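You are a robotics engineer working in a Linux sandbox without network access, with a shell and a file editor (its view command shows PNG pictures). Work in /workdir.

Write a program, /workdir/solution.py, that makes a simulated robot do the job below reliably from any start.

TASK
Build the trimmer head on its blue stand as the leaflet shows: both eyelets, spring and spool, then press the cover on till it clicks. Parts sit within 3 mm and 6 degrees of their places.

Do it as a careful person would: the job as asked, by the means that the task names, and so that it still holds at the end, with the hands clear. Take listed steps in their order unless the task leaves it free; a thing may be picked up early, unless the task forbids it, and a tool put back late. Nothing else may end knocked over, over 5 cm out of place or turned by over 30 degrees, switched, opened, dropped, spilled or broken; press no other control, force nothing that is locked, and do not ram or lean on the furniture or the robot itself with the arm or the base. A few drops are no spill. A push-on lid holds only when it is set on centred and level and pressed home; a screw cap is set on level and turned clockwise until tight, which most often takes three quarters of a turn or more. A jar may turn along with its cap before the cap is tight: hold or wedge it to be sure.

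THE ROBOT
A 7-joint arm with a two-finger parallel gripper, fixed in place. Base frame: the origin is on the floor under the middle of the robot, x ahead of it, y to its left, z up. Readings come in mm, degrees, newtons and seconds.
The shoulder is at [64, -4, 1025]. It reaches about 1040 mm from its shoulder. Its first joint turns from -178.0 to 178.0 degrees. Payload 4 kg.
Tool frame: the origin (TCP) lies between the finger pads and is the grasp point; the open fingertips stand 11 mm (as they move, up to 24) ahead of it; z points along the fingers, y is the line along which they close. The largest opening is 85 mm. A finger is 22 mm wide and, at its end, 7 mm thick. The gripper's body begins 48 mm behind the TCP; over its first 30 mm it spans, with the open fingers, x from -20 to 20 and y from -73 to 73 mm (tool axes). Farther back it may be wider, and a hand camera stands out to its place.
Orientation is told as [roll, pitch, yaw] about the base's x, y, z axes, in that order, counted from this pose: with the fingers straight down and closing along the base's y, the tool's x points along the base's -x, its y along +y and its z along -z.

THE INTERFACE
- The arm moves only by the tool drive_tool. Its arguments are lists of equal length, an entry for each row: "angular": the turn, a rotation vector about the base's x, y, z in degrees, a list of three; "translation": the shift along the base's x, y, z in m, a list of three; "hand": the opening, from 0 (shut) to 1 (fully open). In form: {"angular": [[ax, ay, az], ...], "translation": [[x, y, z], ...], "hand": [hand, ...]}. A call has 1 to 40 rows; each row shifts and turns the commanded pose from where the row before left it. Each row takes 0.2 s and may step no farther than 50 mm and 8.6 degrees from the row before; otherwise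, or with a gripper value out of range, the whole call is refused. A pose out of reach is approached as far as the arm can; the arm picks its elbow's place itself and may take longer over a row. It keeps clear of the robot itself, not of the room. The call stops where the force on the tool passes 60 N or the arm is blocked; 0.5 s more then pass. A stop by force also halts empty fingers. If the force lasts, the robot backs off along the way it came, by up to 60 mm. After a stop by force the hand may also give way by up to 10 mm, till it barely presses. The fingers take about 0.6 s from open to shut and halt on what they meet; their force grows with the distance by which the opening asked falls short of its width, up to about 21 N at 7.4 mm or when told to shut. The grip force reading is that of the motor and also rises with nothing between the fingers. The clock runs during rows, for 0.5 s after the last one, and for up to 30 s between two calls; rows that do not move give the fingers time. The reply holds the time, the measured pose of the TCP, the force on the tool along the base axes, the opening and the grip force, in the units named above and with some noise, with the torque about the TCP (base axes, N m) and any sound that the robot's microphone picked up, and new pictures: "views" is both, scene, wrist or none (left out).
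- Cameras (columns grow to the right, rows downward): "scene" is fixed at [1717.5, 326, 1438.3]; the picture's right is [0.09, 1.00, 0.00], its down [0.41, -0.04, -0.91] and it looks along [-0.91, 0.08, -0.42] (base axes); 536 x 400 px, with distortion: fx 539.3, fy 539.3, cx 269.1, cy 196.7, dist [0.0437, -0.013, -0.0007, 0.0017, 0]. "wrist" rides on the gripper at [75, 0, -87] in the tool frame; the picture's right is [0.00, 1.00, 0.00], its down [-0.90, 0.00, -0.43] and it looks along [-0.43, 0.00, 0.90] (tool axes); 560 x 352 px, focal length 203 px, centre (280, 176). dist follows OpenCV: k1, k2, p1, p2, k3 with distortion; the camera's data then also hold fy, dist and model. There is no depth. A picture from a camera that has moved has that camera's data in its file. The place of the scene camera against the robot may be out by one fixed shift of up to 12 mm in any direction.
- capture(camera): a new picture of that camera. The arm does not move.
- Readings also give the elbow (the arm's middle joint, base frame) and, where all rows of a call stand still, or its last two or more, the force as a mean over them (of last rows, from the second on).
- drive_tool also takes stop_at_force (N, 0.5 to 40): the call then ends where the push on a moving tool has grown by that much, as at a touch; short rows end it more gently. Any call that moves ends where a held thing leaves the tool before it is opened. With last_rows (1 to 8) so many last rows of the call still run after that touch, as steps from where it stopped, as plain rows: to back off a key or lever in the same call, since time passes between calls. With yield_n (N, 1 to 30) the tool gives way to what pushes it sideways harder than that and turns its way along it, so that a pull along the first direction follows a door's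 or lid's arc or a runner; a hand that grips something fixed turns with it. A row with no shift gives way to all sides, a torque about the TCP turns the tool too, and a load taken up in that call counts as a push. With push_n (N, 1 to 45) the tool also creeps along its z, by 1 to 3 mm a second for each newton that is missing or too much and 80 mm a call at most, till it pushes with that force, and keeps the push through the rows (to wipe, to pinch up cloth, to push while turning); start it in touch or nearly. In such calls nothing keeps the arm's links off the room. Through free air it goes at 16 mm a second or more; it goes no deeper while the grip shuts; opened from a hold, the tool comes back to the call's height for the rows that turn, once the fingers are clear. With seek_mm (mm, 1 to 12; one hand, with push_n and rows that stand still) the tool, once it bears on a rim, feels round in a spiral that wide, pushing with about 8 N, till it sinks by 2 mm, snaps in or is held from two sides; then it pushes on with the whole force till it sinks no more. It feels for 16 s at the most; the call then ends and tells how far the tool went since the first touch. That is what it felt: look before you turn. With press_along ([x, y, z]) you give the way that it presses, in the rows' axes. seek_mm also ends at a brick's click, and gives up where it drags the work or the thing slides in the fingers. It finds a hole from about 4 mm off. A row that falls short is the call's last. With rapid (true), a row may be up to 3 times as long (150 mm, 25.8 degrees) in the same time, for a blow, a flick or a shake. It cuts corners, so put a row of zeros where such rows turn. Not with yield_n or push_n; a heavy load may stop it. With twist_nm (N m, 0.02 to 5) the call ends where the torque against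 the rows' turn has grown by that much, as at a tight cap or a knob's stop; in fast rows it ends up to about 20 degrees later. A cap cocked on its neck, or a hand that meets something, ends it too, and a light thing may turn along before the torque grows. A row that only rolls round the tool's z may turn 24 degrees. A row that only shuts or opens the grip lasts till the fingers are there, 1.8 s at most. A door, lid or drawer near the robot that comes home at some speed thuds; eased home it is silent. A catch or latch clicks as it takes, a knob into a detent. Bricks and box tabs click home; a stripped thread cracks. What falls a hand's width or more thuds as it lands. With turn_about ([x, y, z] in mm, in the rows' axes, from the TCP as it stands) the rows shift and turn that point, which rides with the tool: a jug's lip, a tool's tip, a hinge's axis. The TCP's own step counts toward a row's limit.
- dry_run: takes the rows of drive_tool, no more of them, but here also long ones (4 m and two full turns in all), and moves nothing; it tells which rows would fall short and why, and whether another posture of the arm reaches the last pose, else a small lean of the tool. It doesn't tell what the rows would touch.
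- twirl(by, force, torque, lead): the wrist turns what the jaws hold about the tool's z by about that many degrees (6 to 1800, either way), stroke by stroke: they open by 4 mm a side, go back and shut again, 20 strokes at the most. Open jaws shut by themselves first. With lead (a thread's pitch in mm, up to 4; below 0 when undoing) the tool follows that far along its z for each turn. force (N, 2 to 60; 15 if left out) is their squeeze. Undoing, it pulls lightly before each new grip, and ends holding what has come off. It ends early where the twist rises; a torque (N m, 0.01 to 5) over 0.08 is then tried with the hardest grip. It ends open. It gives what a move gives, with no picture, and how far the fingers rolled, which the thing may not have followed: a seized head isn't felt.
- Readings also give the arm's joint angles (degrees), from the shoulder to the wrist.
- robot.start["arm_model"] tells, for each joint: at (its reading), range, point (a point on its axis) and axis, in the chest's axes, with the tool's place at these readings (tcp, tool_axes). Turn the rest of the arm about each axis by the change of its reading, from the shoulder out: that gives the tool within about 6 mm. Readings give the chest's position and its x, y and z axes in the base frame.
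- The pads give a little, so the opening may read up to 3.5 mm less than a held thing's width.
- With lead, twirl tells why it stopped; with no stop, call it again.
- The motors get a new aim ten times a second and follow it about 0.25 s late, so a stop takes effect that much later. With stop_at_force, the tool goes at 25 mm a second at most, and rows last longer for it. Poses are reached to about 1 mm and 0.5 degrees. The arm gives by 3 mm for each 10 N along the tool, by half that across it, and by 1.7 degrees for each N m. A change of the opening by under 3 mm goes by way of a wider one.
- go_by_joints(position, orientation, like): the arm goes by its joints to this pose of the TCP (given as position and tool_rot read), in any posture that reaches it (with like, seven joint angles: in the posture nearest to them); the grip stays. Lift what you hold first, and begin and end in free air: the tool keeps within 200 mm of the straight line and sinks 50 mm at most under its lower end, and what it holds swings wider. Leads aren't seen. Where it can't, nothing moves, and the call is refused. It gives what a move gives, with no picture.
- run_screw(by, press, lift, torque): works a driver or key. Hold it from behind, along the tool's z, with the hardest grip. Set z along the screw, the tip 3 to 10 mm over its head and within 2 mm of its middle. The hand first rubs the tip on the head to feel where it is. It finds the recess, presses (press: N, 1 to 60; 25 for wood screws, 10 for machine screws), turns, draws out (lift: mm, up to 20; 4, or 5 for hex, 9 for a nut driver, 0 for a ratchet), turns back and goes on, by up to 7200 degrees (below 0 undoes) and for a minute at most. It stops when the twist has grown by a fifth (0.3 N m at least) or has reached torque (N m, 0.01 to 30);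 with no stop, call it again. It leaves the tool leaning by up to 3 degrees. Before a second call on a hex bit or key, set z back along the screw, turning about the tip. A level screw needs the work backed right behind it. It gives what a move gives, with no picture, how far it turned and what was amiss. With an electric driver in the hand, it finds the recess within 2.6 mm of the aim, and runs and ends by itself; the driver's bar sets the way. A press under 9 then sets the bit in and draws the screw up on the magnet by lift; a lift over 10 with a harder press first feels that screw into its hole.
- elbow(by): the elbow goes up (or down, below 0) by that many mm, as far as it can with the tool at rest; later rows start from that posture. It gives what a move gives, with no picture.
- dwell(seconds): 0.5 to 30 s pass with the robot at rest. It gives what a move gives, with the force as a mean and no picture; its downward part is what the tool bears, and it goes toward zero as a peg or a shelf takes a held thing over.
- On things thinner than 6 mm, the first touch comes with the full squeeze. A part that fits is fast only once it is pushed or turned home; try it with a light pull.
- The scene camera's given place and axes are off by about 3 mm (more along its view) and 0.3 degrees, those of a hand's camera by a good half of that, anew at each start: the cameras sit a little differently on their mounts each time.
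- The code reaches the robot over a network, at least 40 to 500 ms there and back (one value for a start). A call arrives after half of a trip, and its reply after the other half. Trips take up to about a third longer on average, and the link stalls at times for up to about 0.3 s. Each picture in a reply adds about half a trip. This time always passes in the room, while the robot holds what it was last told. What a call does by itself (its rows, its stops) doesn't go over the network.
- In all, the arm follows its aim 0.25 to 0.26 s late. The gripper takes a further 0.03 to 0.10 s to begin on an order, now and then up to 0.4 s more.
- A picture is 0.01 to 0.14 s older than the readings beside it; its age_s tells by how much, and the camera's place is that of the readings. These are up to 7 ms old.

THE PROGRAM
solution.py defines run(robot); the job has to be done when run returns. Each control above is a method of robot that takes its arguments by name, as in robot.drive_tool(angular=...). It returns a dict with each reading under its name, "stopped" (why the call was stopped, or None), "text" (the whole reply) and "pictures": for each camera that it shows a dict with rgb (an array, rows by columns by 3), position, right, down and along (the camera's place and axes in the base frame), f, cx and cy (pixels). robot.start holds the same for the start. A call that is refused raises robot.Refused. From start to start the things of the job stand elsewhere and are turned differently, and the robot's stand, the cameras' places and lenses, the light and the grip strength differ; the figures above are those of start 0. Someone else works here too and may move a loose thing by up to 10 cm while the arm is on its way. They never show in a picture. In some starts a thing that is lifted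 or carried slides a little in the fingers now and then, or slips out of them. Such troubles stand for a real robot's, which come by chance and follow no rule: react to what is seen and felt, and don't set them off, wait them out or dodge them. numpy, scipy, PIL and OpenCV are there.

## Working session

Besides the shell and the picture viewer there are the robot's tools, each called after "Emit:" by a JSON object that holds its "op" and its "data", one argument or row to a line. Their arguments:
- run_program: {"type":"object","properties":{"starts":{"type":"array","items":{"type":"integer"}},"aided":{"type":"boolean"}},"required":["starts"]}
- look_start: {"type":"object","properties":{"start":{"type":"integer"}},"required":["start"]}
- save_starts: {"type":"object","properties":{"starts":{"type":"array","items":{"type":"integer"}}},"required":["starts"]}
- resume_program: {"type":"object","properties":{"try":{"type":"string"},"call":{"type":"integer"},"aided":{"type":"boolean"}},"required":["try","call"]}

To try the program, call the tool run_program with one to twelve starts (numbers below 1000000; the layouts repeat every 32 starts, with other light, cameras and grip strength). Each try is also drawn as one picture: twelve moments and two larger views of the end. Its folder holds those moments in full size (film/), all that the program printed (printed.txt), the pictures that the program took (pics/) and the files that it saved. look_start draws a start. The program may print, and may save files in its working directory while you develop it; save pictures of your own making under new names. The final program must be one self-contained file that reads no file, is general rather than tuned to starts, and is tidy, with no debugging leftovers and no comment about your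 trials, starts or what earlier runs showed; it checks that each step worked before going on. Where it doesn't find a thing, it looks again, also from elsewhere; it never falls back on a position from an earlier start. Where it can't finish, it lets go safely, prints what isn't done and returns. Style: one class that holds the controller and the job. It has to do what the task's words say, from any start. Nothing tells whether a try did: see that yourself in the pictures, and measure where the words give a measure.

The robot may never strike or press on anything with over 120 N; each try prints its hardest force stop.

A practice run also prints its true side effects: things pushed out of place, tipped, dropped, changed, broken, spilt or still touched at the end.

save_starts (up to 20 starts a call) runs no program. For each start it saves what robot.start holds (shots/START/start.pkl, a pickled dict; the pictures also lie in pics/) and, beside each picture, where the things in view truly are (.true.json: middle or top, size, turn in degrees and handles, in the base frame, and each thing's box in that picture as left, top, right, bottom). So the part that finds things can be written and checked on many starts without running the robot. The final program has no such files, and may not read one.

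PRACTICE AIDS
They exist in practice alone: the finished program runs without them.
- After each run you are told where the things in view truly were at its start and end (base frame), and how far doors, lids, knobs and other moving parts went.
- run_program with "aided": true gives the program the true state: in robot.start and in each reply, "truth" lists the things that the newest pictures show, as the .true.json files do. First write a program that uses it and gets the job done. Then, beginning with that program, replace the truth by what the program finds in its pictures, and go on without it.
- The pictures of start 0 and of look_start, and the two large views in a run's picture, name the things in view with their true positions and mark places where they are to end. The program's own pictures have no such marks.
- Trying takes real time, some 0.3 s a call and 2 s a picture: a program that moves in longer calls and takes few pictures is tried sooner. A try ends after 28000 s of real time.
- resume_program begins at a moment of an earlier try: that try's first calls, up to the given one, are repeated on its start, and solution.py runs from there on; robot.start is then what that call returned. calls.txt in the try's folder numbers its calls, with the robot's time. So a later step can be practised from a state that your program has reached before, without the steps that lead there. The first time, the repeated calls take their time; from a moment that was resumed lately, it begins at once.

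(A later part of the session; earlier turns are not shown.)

Emit:
{"op": "run_program", "data": {
  "starts": [5018,5019,5020,5021,5022,5023,5024,5025,5026,5027,5028]
}}

```text
start 5018: the program ran to its end; ended at 779 s after 434 calls; force stops 0; side effects: none; picture: runs/045_start5018/film.png
truly, at the start (base frame, mm): trimmer head stand middle [565.0, 399.0, 846.0], turned 40.0 degrees; line eyelet middle [654.0, 335.0, 809.0], turned 147.0 degrees; line eyelet middle [762.0, 48.0, 809.0], turned 52.0 degrees; feed spring middle [552.0, 254.0, 811.0], turned 93.0 degrees; line spool middle [739.0, 229.0, 835.0], turned -4.0 degrees; head cover middle [893.0, 95.0, 823.0], turned 128.0 degrees; trimmer head leaflet middle [348.0, 627.0, 933.0], turned -52.0 degrees
truly, at the end (base frame, mm): trimmer head stand middle [565.0, 381.0, 846.0], turned 40.0 degrees; line eyelet middle [605.0, 415.0, 873.0], turned -140.0 degrees; line spool middle [565.0, 381.0, 881.0], turned 25.0 degrees; head cover middle [565.0, 381.0, 885.0], turned -140.0 degrees; filing kit lid middle [834.0, 406.0, 826.0], turned to -0.0 degrees (shut 0.0, open 120.0); file handle middle [820.0, 451.0, 814.0], turned -48.0 degrees; filing kit pack middle [834.0, 406.0, 808.0], turned -47.0 degrees; round file middle [871.0, 430.0, 812.0], turned 133.0 degrees; round file middle [876.0, 435.0, 812.0], turned 133.0 degrees; depth gauge middle [873.0, 358.0, 805.0], turned -45.0 degrees; flat file middle [886.0, 436.0, 817.0], turned -47.0 degrees; trimmer head leaflet middle [348.0, 627.0, 933.0], turned -52.0 degrees; left guide roller middle [886.0, 386.0, 809.0], turned to -36000.0 degrees (shut -36000.0, open 36000.0); roller guide middle [896.0, 376.0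, 808.0], turned -47.0 degrees; blue head parts tray middle [801.0, 160.0, 810.0], turned -45.0 degrees; right guide roller middle [905.0, 365.0, 809.0], turned to -36000.0 degrees (shut -36000.0, open 36000.0)
truly, parts that move: filing kit lid turns from 0 (shut) to 120 (open) degrees: -0 at the start, -0 to -0 on the way, -0 at the end; left guide roller turns from -36000 (shut) to 36000 (open) degrees: -36000 at the start, -36000 to -36000 on the way, -36000 at the end; right guide roller turns from -36000 (shut) to 36000 (open) degrees: -36000 at the start, -36000 to -36000 on the way, -36000 at the end
Done: measuring the housing.
Setback: the eyelet is no longer where it was.
Done: eyelets.
Done: spring.
Done: spool.
Done: cover.

start 5019: the program ran to its end; ended at 514 s after 281 calls; force stops 0; side effects: none; picture: runs/045_start5019/film.png
truly, at the start (base frame, mm): trimmer head stand middle [413.0, 403.0, 846.0], turned -47.0 degrees; line eyelet middle [676.0, 240.0, 813.0], turned 77.0 degrees; line eyelet middle [713.0, 274.0, 813.0], turned 91.0 degrees; feed spring middle [674.0, 53.0, 811.0], turned 1.0 degrees; line spool middle [626.0, 321.0, 835.0], turned -59.0 degrees; head cover middle [782.0, 116.0, 822.0], turned -142.0 degrees; blue head parts tray middle [676.0, 214.0, 810.0], turned -42.0 degrees
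truly, at the end (base frame, mm): trimmer head stand middle [507.0, 430.0, 846.0], turned -42.0 degrees; line eyelet middle [468.0, 464.0, 873.0], turned 139.0 degrees; line spool middle [506.0, 430.0, 881.0], turned -41.0 degrees; head cover middle [507.0, 430.0, 885.0], turned -41.0 degrees; trimmer head leaflet middle [231.0, 680.0, 933.0], turned -48.0 degrees; file handle middle [714.0, 486.0, 814.0], turned -48.0 degrees; filing kit lid middle [728.0, 441.0, 826.0], turned to -0.0 degrees (shut 0.0, open 120.0); filing kit pack middle [728.0, 442.0, 808.0], turned -47.0 degrees; round file middle [765.0, 465.0, 812.0], turned 133.0 degrees; round file middle [770.0, 471.0, 812.0], turned 133.0 degrees; flat file middle [780.0, 472.0, 817.0], turned -47.0 degrees; tuning screwdriver middle [390.0, 786.0, 803.0], turned -50.0 degrees; depth gauge middle [767.0, 393.0, 805.0], turned -45.0 degrees; left guide roller middle [780.0, 421.0, 809.0], turned to -36000.0 degrees (shut -36000.0, open 36000.0); roller guide middle [789.0, 411.0, 808.0], turned -47.0 degrees; right guide roller middle [799.0, 401.0, 809.0], turned to -36000.0 degrees (shut -36000.0, open 36000.0)
truly, parts that move: filing kit lid turns from 0 (shut) to 120 (open) degrees: -0 at the start, -0 to -0 on the way, -0 at the end; left guide roller turns from -36000 (shut) to 36000 (open) degrees: -36000 at the start, -36000 to -36000 on the way, -36000 at the end; right guide roller turns from -36000 (shut) to 36000 (open) degrees: -36000 at the start, -36000 to -36000 on the way, -36000 at the end
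Done: measuring the housing.
Done: eyelets.
Done: spring.
Done: spool.
Done: cover.

start 5020: the program ran to its end; ended at 535 s after 267 calls; force stops 0; side effects: none; picture: runs/045_start5020/film.png
truly, at the start (base frame, mm): trimmer head stand middle [296.0, 517.0, 846.0], turned 93.0 degrees; line eyelet middle [312.0, 347.0, 809.0], turned 1.0 degrees; line eyelet middle [645.0, 278.0, 813.0], turned -69.0 degrees; feed spring middle [597.0, 306.0, 815.0], turned 94.0 degrees; line spool middle [491.0, 365.0, 835.0], turned -55.0 degrees; head cover middle [548.0, 223.0, 822.0], turned -129.0 degrees; blue head parts tray middle [512.0, 320.0, 810.0], turned -43.0 degrees
truly, at the end (base frame, mm): trimmer head stand middle [296.0, 517.0, 846.0], turned 93.0 degrees; line eyelet middle [299.0, 465.0, 873.0], turned -87.0 degrees; line eyelet middle [293.0, 569.0, 873.0], turned -87.0 degrees; line spool middle [296.0, 517.0, 881.0], turned -37.0 degrees; head cover middle [296.0, 517.0, 885.0], turned -86.0 degrees; filing kit lid middle [551.0, 547.0, 826.0], turned to -0.0 degrees (shut 0.0, open 120.0); file handle middle [537.0, 592.0, 814.0], turned -48.0 degrees; filing kit pack middle [551.0, 548.0, 808.0], turned -47.0 degrees; round file middle [588.0, 571.0, 812.0], turned 133.0 degrees; round file middle [593.0, 577.0, 812.0], turned 133.0 degrees; flat file middle [603.0, 578.0, 817.0], turned -47.0 degrees; depth gauge middle [590.0, 499.0, 805.0], turned -45.0 degrees; left guide roller middle [603.0, 527.0, 809.0], turned to -36000.0 degrees (shut -36000.0, open 36000.0); roller guide middle [613.0, 517.0, 808.0], turned -47.0 degrees; right guide roller middle [622.0, 507.0, 809.0], turned to -36000.0 degrees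 (shut -36000.0, open 36000.0); blue head parts tray middle [512.0, 320.0, 810.0], turned -43.0 degrees
truly, parts that move: filing kit lid turns from 0 (shut) to 120 (open) degrees: -0 at the start, -0 to -0 on the way, -0 at the end; right guide roller turns from -36000 (shut) to 36000 (open) degrees: -36000 at the start, -36000 to -36000 on the way, -36000 at the end; left guide roller turns from -36000 (shut) to 36000 (open) degrees: -36000 at the start, -36000 to -36000 on the way, -36000 at the end
Done: measuring the housing.
Done: eyelets.
Done: spring.
Done: spool.
Done: cover.

start 5021: the program ran to its end; ended at 641 s after 312 calls; force stops 0; side effects: none; picture: runs/045_start5021/film.png
truly, at the start (base frame, mm): trimmer head stand middle [508.0, 377.0, 846.0], turned -157.0 degrees; line eyelet middle [737.0, 120.0, 813.0], turned 136.0 degrees; line eyelet middle [571.0, 287.0, 809.0], turned 147.0 degrees; feed spring middle [621.0, 315.0, 811.0], turned -136.0 degrees; line spool middle [735.0, 250.0, 835.0], turned -115.0 degrees; head cover middle [877.0, 185.0, 821.0], turned 172.0 degrees; trimmer head leaflet middle [281.0, 700.0, 933.0], turned -49.0 degrees
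truly, at the end (base frame, mm): trimmer head stand middle [508.0, 377.0, 846.0], turned -157.0 degrees; line eyelet middle [556.0, 398.0, 873.0], turned -157.0 degrees; line eyelet middle [460.0, 357.0, 873.0], turned -157.0 degrees; line spool middle [508.0, 376.0, 881.0], turned -95.0 degrees; head cover middle [508.0, 377.0, 885.0], turned -157.0 degrees; filing kit lid middle [799.0, 441.0, 826.0], turned to -0.0 degrees (shut 0.0, open 120.0); file handle middle [785.0, 486.0, 814.0], turned -48.0 degrees; filing kit pack middle [799.0, 441.0, 808.0], turned -48.0 degrees; blue head parts tray middle [746.0, 202.0, 810.0], turned -45.0 degrees; round file middle [836.0, 465.0, 812.0], turned 133.0 degrees; depth gauge middle [838.0, 393.0, 805.0], turned -45.0 degrees; round file middle [841.0, 470.0, 812.0], turned 132.0 degrees; flat file middle [851.0, 471.0, 817.0], turned -48.0 degrees; left guide roller middle [851.0, 421.0, 809.0], turned to -36000.0 degrees (shut -36000.0, open 36000.0); roller guide middle [860.0, 411.0, 808.0], turned -48.0 degrees; right guide roller middle [870.0, 400.0, 809.0], turned to -36000.0 degrees (shut -36000.0, open 36000.0)
truly, parts that move: filing kit lid turns from 0 (shut) to 120 (open) degrees: -0 at the start, -0 to -0 on the way, -0 at the end; left guide roller turns from -36000 (shut) to 36000 (open) degrees: -36000 at the start, -36000 to -36000 on the way, -36000 at the end; right guide roller turns from -36000 (shut) to 36000 (open) degrees: -36000 at the start, -36000 to -36000 on the way, -36000 at the end
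Done: measuring the housing.
Done: eyelets.
Done: spring.
Done: spool.
Done: cover.

start 5022: the program ran to its end; ended at 735 s after 326 calls; force stops 0; side effects: none; picture: runs/045_start5022/film.png
truly, at the start (base frame, mm): trimmer head stand middle [446.0, 394.0, 846.0], turned -57.0 degrees; line eyelet middle [466.0, 224.0, 809.0], turned 12.0 degrees; line eyelet middle [400.0, 228.0, 809.0], turned -36.0 degrees; feed spring middle [686.0, 186.0, 815.0], turned 69.0 degrees; line spool middle [606.0, 231.0, 835.0], turned -134.0 degrees; head cover middle [751.0, 85.0, 823.0], turned -29.0 degrees; trimmer head leaflet middle [218.0, 632.0, 933.0], turned -42.0 degrees
truly, at the end (base frame, mm): trimmer head stand middle [470.0, 396.0, 846.0], turned -57.0 degrees; line eyelet middle [499.0, 352.0, 873.0], turned -57.0 degrees; line spool middle [470.0, 395.0, 881.0], turned -99.0 degrees; head cover middle [470.0, 396.0, 885.0], turned -57.0 degrees; file handle middle [678.0, 450.0, 814.0], turned -48.0 degrees; filing kit lid middle [693.0, 406.0, 826.0], turned to -0.0 degrees (shut 0.0, open 120.0); filing kit pack middle [693.0, 406.0, 808.0], turned -48.0 degrees; round file middle [729.0, 430.0, 812.0], turned 133.0 degrees; round file middle [735.0, 435.0, 812.0], turned 132.0 degrees; flat file middle [745.0, 436.0, 817.0], turned -48.0 degrees; trimmer head leaflet middle [218.0, 632.0, 933.0], turned -42.0 degrees; left guide roller middle [745.0, 386.0, 809.0], turned to -36000.0 degrees (shut -36000.0, open 36000.0); depth gauge middle [732.0, 357.0, 805.0], turned -45.0 degrees; roller guide middle [754.0, 375.0, 808.0], turned -48.0 degrees; right guide roller middle [764.0, 365.0, 809.0], turned to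 -36000.0 degrees (shut -36000.0, open 36000.0); tuning screwdriver middle [355.0, 750.0, 803.0], turned -50.0 degrees
truly, parts that move: filing kit lid turns from 0 (shut) to 120 (open) degrees: -0 at the start, -0 to -0 on the way, -0 at the end; left guide roller turns from -36000 (shut) to 36000 (open) degrees: -36000 at the start, -36000 to -36000 on the way, -36000 at the end; right guide roller turns from -36000 (shut) to 36000 (open) degrees: -36000 at the start, -36000 to -36000 on the way, -36000 at the end
Done: measuring the housing.
Done: eyelets.
Done: spring.
Done: spool.
Done: cover.

start 5023: the program ran to its end; ended at 677 s after 325 calls; force stops 0; side effects: none; picture: runs/045_start5023/film.png
truly, at the start (base frame, mm): trimmer head stand middle [502.0, 470.0, 846.0], turned -54.0 degrees; line eyelet middle [633.0, 156.0, 809.0], turned -48.0 degrees; line eyelet middle [559.0, 286.0, 813.0], turned 161.0 degrees; feed spring middle [634.0, 437.0, 811.0], turned -107.0 degrees; line spool middle [655.0, 333.0, 835.0], turned 18.0 degrees; head cover middle [808.0, 170.0, 822.0], turned -48.0 degrees
truly, at the end (base frame, mm): trimmer head stand middle [431.0, 437.0, 846.0], turned -53.0 degrees; line eyelet middle [399.0, 479.0, 873.0], turned -53.0 degrees; line eyelet middle [461.0, 395.0, 873.0], turned 127.0 degrees; line spool middle [431.0, 437.0, 881.0], turned 34.0 degrees; head cover middle [431.0, 437.0, 885.0], turned -53.0 degrees; filing kit lid middle [763.0, 477.0, 826.0], turned to -0.0 degrees (shut 0.0, open 120.0); file handle middle [749.0, 521.0, 814.0], turned -48.0 degrees; filing kit pack middle [763.0, 477.0, 808.0], turned -47.0 degrees; blue head parts tray middle [710.0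, 237.0, 810.0], turned -45.0 degrees; round file middle [800.0, 501.0, 812.0], turned 133.0 degrees; depth gauge middle [802.0, 428.0, 805.0], turned -45.0 degrees; round file middle [806.0, 506.0, 812.0], turned 133.0 degrees; flat file middle [815.0, 507.0, 817.0], turned -47.0 degrees; left guide roller middle [815.0, 457.0, 809.0], turned to -36000.0 degrees (shut -36000.0, open 36000.0); roller guide middle [825.0, 446.0, 808.0], turned -47.0 degrees; trimmer head leaflet middle [268.0, 710.0, 933.0], turned -41.0 degrees
truly, parts that move: filing kit lid turns from 0 (shut) to 120 (open) degrees: -0 at the start, -0 to -0 on the way, -0 at the end; left guide roller turns from -36000 (shut) to 36000 (open) degrees: -36000 at the start, -36000 to -36000 on the way, -36000 at the end; right guide roller turns from -36000 (shut) to 36000 (open) degrees: -36000 at the start, -36000 to -36000 on the way, -36000 at the end
Done: measuring the housing.
Done: eyelets.
Done: spring.
Setback: the spool slipped out of the fingers.
Done: spool.
Done: cover.

start 5024: the program ran to its end; ended at 592 s after 286 calls; force stops 0; side effects: none; picture: runs/045_start5024/film.png
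truly, at the start (base frame, mm): trimmer head stand middle [473.0, 509.0, 846.0], turned 156.0 degrees; line eyelet middle [637.0, 244.0, 813.0], turned -2.0 degrees; line eyelet middle [673.0, 123.0, 809.0], turned 154.0 degrees; feed spring middle [863.0, 156.0, 811.0], turned -70.0 degrees; line spool middle [626.0, 366.0, 835.0], turned 135.0 degrees; head cover middle [724.0, 300.0, 821.0], turned 131.0 degrees; blue head parts tray middle [675.0, 272.0, 810.0], turned -45.0 degrees; filing kit lid middle [728.0, 512.0, 826.0], turned to -0.0 degrees (shut 0.0, open 120.0)
truly, at the end (base frame, mm): trimmer head stand middle [473.0, 509.0, 846.0], turned 156.0 degrees; line eyelet middle [520.0, 489.0, 873.0], turned -24.0 degrees; line spool middle [473.0, 509.0, 881.0], turned 158.0 degrees; head cover middle [473.0, 509.0, 885.0], turned 156.0 degrees; trimmer head leaflet middle [199.0, 727.0, 933.0], turned -46.0 degrees; file handle middle [714.0, 556.0, 814.0], turned -48.0 degrees; filing kit lid middle [728.0, 512.0, 826.0], turned to -0.0 degrees (shut 0.0, open 120.0); filing kit pack middle [728.0, 512.0, 808.0], turned -48.0 degrees; round file middle [765.0, 536.0, 812.0], turned 133.0 degrees; round file middle [770.0, 541.0, 812.0], turned 132.0 degrees; flat file middle [780.0, 542.0, 817.0], turned -48.0 degrees; tuning screwdriver middle [390.0, 856.0, 803.0], turned -50.0 degrees; depth gauge middle [767.0, 464.0, 805.0], turned -45.0 degrees; left guide roller middle [780.0, 492.0, 809.0], turned to -36000.0 degrees (shut -36000.0, open 36000.0); roller guide middle [790.0, 481.0, 808.0], turned -48.0 degrees; blue head parts tray middle [675.0, 272.0, 810.0], turned -45.0 degrees
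truly, parts that move: filing kit lid turns from 0 (shut) to 120 (open) degrees: -0 at the start, -0 to -0 on the way, -0 at the end; left guide roller turns from -36000 (shut) to 36000 (open) degrees: -36000 at the start, -36000 to -36000 on the way, -36000 at the end; right guide roller turns from -36000 (shut) to 36000 (open) degrees: -36000 at the start, -36000 to -36000 on the way, -36000 at the end
Done: measuring the housing.
Done: eyelets.
Done: spring.
Done: spool.
Done: cover.

start 5025: the program ran to its end; ended at 636 s after 291 calls; force stops 0; side effects: none; picture: runs/045_start5025/film.png
truly, at the start (base frame, mm): trimmer head stand middle [371.0, 366.0, 846.0], turned 34.0 degrees; line eyelet middle [530.0, 99.0, 809.0], turned -83.0 degrees; line eyelet middle [622.0, 70.0, 813.0], turned 40.0 degrees; feed spring middle [424.0, 214.0, 811.0], turned 103.0 degrees; line spool middle [530.0, 225.0, 835.0], turned -35.0 degrees; head cover middle [735.0, 158.0, 822.0], turned 107.0 degrees; blue head parts tray middle [605.0, 202.0, 810.0], turned -45.0 degrees; filing kit lid middle [657.0, 441.0, 826.0], turned to -0.0 degrees (shut 0.0, open 120.0); filing kit pack middle [658.0, 441.0, 808.0], turned -48.0 degrees; file handle middle [643.0, 486.0, 814.0], turned -48.0 degrees; depth gauge middle [697.0, 393.0, 805.0], turned -45.0 degrees; round file middle [694.0, 465.0, 812.0], turned 133.0 degrees; roller guide middle [719.0, 411.0, 808.0], turned -48.0 degrees; round file middle [700.0, 470.0, 812.0], turned 132.0 degrees; flat file middle [710.0, 471.0, 817.0], turned -48.0 degrees; flange nut middle [767.0, 272.0, 804.0], turned -45.0 degrees
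truly, at the end (base frame, mm): trimmer head stand middle [371.0, 366.0, 846.0], turned 34.0 degrees; line eyelet middle [414.0, 395.0, 873.0], turned -146.0 degrees; line spool middle [370.0, 365.0, 881.0], turned -17.0 degrees; head cover middle [371.0, 366.0, 885.0], turned -147.0 degrees; filing kit lid middle [657.0, 441.0, 826.0], turned to -0.0 degrees (shut 0.0, open 120.0); blue head parts tray middle [604.0, 201.0, 810.0], turned -45.0 degrees; file handle middle [643.0, 486.0, 814.0], turned -48.0 degrees; filing kit pack middle [658.0, 441.0, 808.0], turned -48.0 degrees; depth gauge middle [697.0, 393.0, 805.0], turned -45.0 degrees; round file middle [694.0, 465.0, 812.0], turned 133.0 degrees; left guide roller middle [709.0, 421.0, 809.0], turned to -36000.0 degrees (shut -36000.0, open 36000.0); round file middle [700.0, 470.0, 812.0], turned 132.0 degrees; flat file middle [710.0, 471.0, 817.0], turned -48.0 degrees; roller guide middle [719.0, 411.0, 808.0], turned -48.0 degrees; right guide roller middle [728.0, 400.0, 809.0], turned to -36000.0 degrees (shut -36000.0, open 36000.0); flange nut middle [767.0, 272.0, 804.0], turned -45.0 degrees
truly, parts that move: filing kit lid turns from 0 (shut) to 120 (open) degrees: -0 at the start, -0 to -0 on the way, -0 at the end; left guide roller turns from -36000 (shut) to 36000 (open) degrees: -36000 at the start, -36000 to -36000 on the way, -36000 at the end; right guide roller turns from -36000 (shut) to 36000 (open) degrees: -36000 at the start, -36000 to -36000 on the way, -36000 at the end
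Done: measuring the housing.
Done: eyelets.
Setback: the spring is no longer where it was.
Done: spring.
Done: spool.
Done: cover.

start 5026: the program ran to its end; ended at 568 s after 297 calls; force stops 0; side effects: none; picture: runs/045_start5026/film.png
truly, at the start (base frame, mm): trimmer head stand middle [454.0, 398.0, 846.0], turned -139.0 degrees; line eyelet middle [520.0, 481.0, 809.0], turned 75.0 degrees; line eyelet middle [728.0, 293.0, 809.0], turned -66.0 degrees; feed spring middle [630.0, 201.0, 815.0], turned 71.0 degrees; line spool middle [612.0, 290.0, 835.0], turned -47.0 degrees; head cover middle [720.0, 170.0, 824.0], turned -47.0 degrees; blue head parts tray middle [649.0, 214.0, 810.0], turned -47.0 degrees
truly, at the end (base frame, mm): trimmer head stand middle [454.0, 398.0, 846.0], turned -139.0 degrees; line eyelet middle [493.0, 433.0, 873.0], turned 40.0 degrees; line spool middle [453.0, 398.0, 881.0], turned -35.0 degrees; head cover middle [454.0, 398.0, 885.0], turned 41.0 degrees; filing kit lid middle [728.0, 441.0, 826.0], turned to -0.0 degrees (shut 0.0, open 120.0); file handle middle [714.0, 486.0, 814.0], turned -48.0 degrees; filing kit pack middle [728.0, 442.0, 808.0], turned -47.0 degrees; blue head parts tray middle [649.0, 214.0, 810.0], turned -47.0 degrees; round file middle [765.0, 465.0, 812.0], turned 133.0 degrees; depth gauge middle [767.0, 393.0, 805.0], turned -45.0 degrees; round file middle [770.0, 471.0, 812.0], turned 133.0 degrees; flat file middle [780.0, 472.0, 817.0], turned -47.0 degrees; left guide roller middle [780.0, 421.0, 809.0], turned to -36000.0 degrees (shut -36000.0, open 36000.0); roller guide middle [789.0, 411.0, 808.0], turned -47.0 degrees; right guide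 roller middle [799.0, 401.0, 809.0], turned to -36000.0 degrees (shut -36000.0, open 36000.0); flange nut middle [838.0, 273.0, 804.0], turned -45.0 degrees
truly, parts that move: filing kit lid turns from 0 (shut) to 120 (open) degrees: -0 at the start, -0 to -0 on the way, -0 at the end; left guide roller turns from -36000 (shut) to 36000 (open) degrees: -36000 at the start, -36000 to -36000 on the way, -36000 at the end; right guide roller turns from -36000 (shut) to 36000 (open) degrees: -36000 at the start, -36000 to -36000 on the way, -36000 at the end
Done: measuring the housing.
Done: eyelets.
Done: spring.
Done: spool.
Done: cover.

start 5027: the program ran to its end; ended at 563 s after 293 calls; force stops 0; side effects: none; picture: runs/045_start5027/film.png
truly, at the start (base frame, mm): trimmer head stand middle [525.0, 367.0, 846.0], turned 140.0 degrees; line eyelet middle [896.0, 126.0, 809.0], turned -55.0 degrees; line eyelet middle [689.0, 329.0, 809.0], turned -79.0 degrees; feed spring middle [560.0, 191.0, 815.0], turned -136.0 degrees; line spool middle [701.0, 215.0, 835.0], turned 44.0 degrees; head cover middle [750.0, 29.0, 821.0], turned -112.0 degrees; trimmer head leaflet middle [252.0, 603.0, 933.0], turned -45.0 degrees
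truly, at the end (base frame, mm): trimmer head stand middle [525.0, 367.0, 846.0], turned 140.0 degrees; line eyelet middle [486.0, 400.0, 873.0], turned -40.0 degrees; line spool middle [525.0, 367.0, 881.0], turned 64.0 degrees; head cover middle [525.0, 367.0, 885.0], turned -41.0 degrees; trimmer head leaflet middle [252.0, 603.0, 933.0], turned -45.0 degrees; file handle middle [749.0, 451.0, 814.0], turned -48.0 degrees; filing kit lid middle [763.0, 406.0, 826.0], turned to -0.0 degrees (shut 0.0, open 120.0); filing kit pack middle [764.0, 406.0, 808.0], turned -47.0 degrees; round file middle [800.0, 430.0, 812.0], turned 133.0 degrees; round file middle [806.0, 435.0, 812.0], turned 133.0 degrees; flat file middle [815.0, 436.0, 817.0], turned -47.0 degrees; depth gauge middle [802.0, 358.0, 805.0], turned -45.0 degrees; left guide roller middle [815.0, 386.0, 809.0], turned to -36000.0 degrees (shut -36000.0, open 36000.0); tuning screwdriver middle [425.0, 751.0, 803.0], turned -50.0 degrees; roller guide middle [825.0, 376.0, 808.0], turned -47.0 degrees; right guide roller middle [834.0, 365.0, 809.0], turned to -36000.0 degrees (shut -36000.0, open 36000.0)
truly, parts that move: filing kit lid turns from 0 (shut) to 120 (open) degrees: -0 at the start, -0 to -0 on the way, -0 at the end; left guide roller turns from -36000 (shut) to 36000 (open) degrees: -36000 at the start, -36000 to -36000 on the way, -36000 at the end; right guide roller turns from -36000 (shut) to 36000 (open) degrees: -36000 at the start, -36000 to -36000 on the way, -36000 at the end
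Done: measuring the housing.
Done: eyelets.
Done: spring.
Done: spool.
Done: cover.

start 5028: the program ran to its end; ended at 647 s after 356 calls; force stops 0; side effects: none; picture: runs/045_start5028/film.png
truly, at the start (base frame, mm): trimmer head stand middle [479.0, 294.0, 846.0], turned 63.0 degrees; line eyelet middle [636.0, 270.0, 809.0], turned 89.0 degrees; line eyelet middle [650.0, 55.0, 813.0], turned -18.0 degrees; feed spring middle [543.0, 202.0, 811.0], turned 65.0 degrees; line spool middle [693.0, 169.0, 835.0], turned 82.0 degrees; head cover middle [835.0, -12.0, 821.0], turned 93.0 degrees; trimmer head leaflet middle [248.0, 566.0, 933.0], turned -37.0 degrees; tuning screwdriver middle [425.0, 680.0, 803.0], turned -50.0 degrees
truly, at the end (base frame, mm): trimmer head stand middle [479.0, 294.0, 846.0], turned 63.0 degrees; line eyelet middle [502.0, 341.0, 873.0], turned 63.0 degrees; line eyelet middle [456.0, 248.0, 873.0], turned -117.0 degrees; line spool middle [479.0, 294.0, 881.0], turned 100.0 degrees; head cover middle [479.0, 294.0, 885.0], turned 62.0 degrees; file handle middle [749.0, 380.0, 814.0], turned -48.0 degrees; filing kit lid middle [763.0, 335.0, 826.0], turned to -0.0 degrees (shut 0.0, open 120.0); trimmer head leaflet middle [248.0, 566.0, 933.0], turned -37.0 degrees; filing kit pack middle [764.0, 335.0, 808.0], turned -47.0 degrees; round file middle [800.0, 359.0, 812.0], turned 133.0 degrees; round file middle [806.0, 365.0, 812.0], turned 133.0 degrees; flat file middle [816.0, 365.0, 817.0], turned -47.0 degrees; depth gauge middle [802.0, 287.0, 805.0], turned -45.0 degrees; tuning screwdriver middle [425.0, 680.0, 803.0], turned -50.0 degrees; roller guide middle [825.0, 305.0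, 808.0], turned -47.0 degrees; blue head parts tray middle [711.0, 96.0, 810.0], turned -45.0 degrees
truly, parts that move: filing kit lid turns from 0 (shut) to 120 (open) degrees: -0 at the start, -0 to -0 on the way, -0 at the end; left guide roller turns from -36000 (shut) to 36000 (open) degrees: -36000 at the start, -36000 to -36000 on the way, -36000 at the end; right guide roller turns from -36000 (shut) to 36000 (open) degrees: -36000 at the start, -36000 to -36000 on the way, -36000 at the end
Done: measuring the housing.
Done: eyelets.
Done: spring.
Done: spool.
Setback: the cover slipped out of the fingers.
Done: cover.
```

```bash
cd /workdir && python chk.py 045 5018:565,381 5019:507,430 5020:296,517 5021:508,377 5022:470,396 5023:431,437 && cp v/a.png v/b.png && python chk.py 045 5024:473,509 5025:371,366 5026:454,398 5027:525,367 5028:479,294
```

```text
(no output)
```

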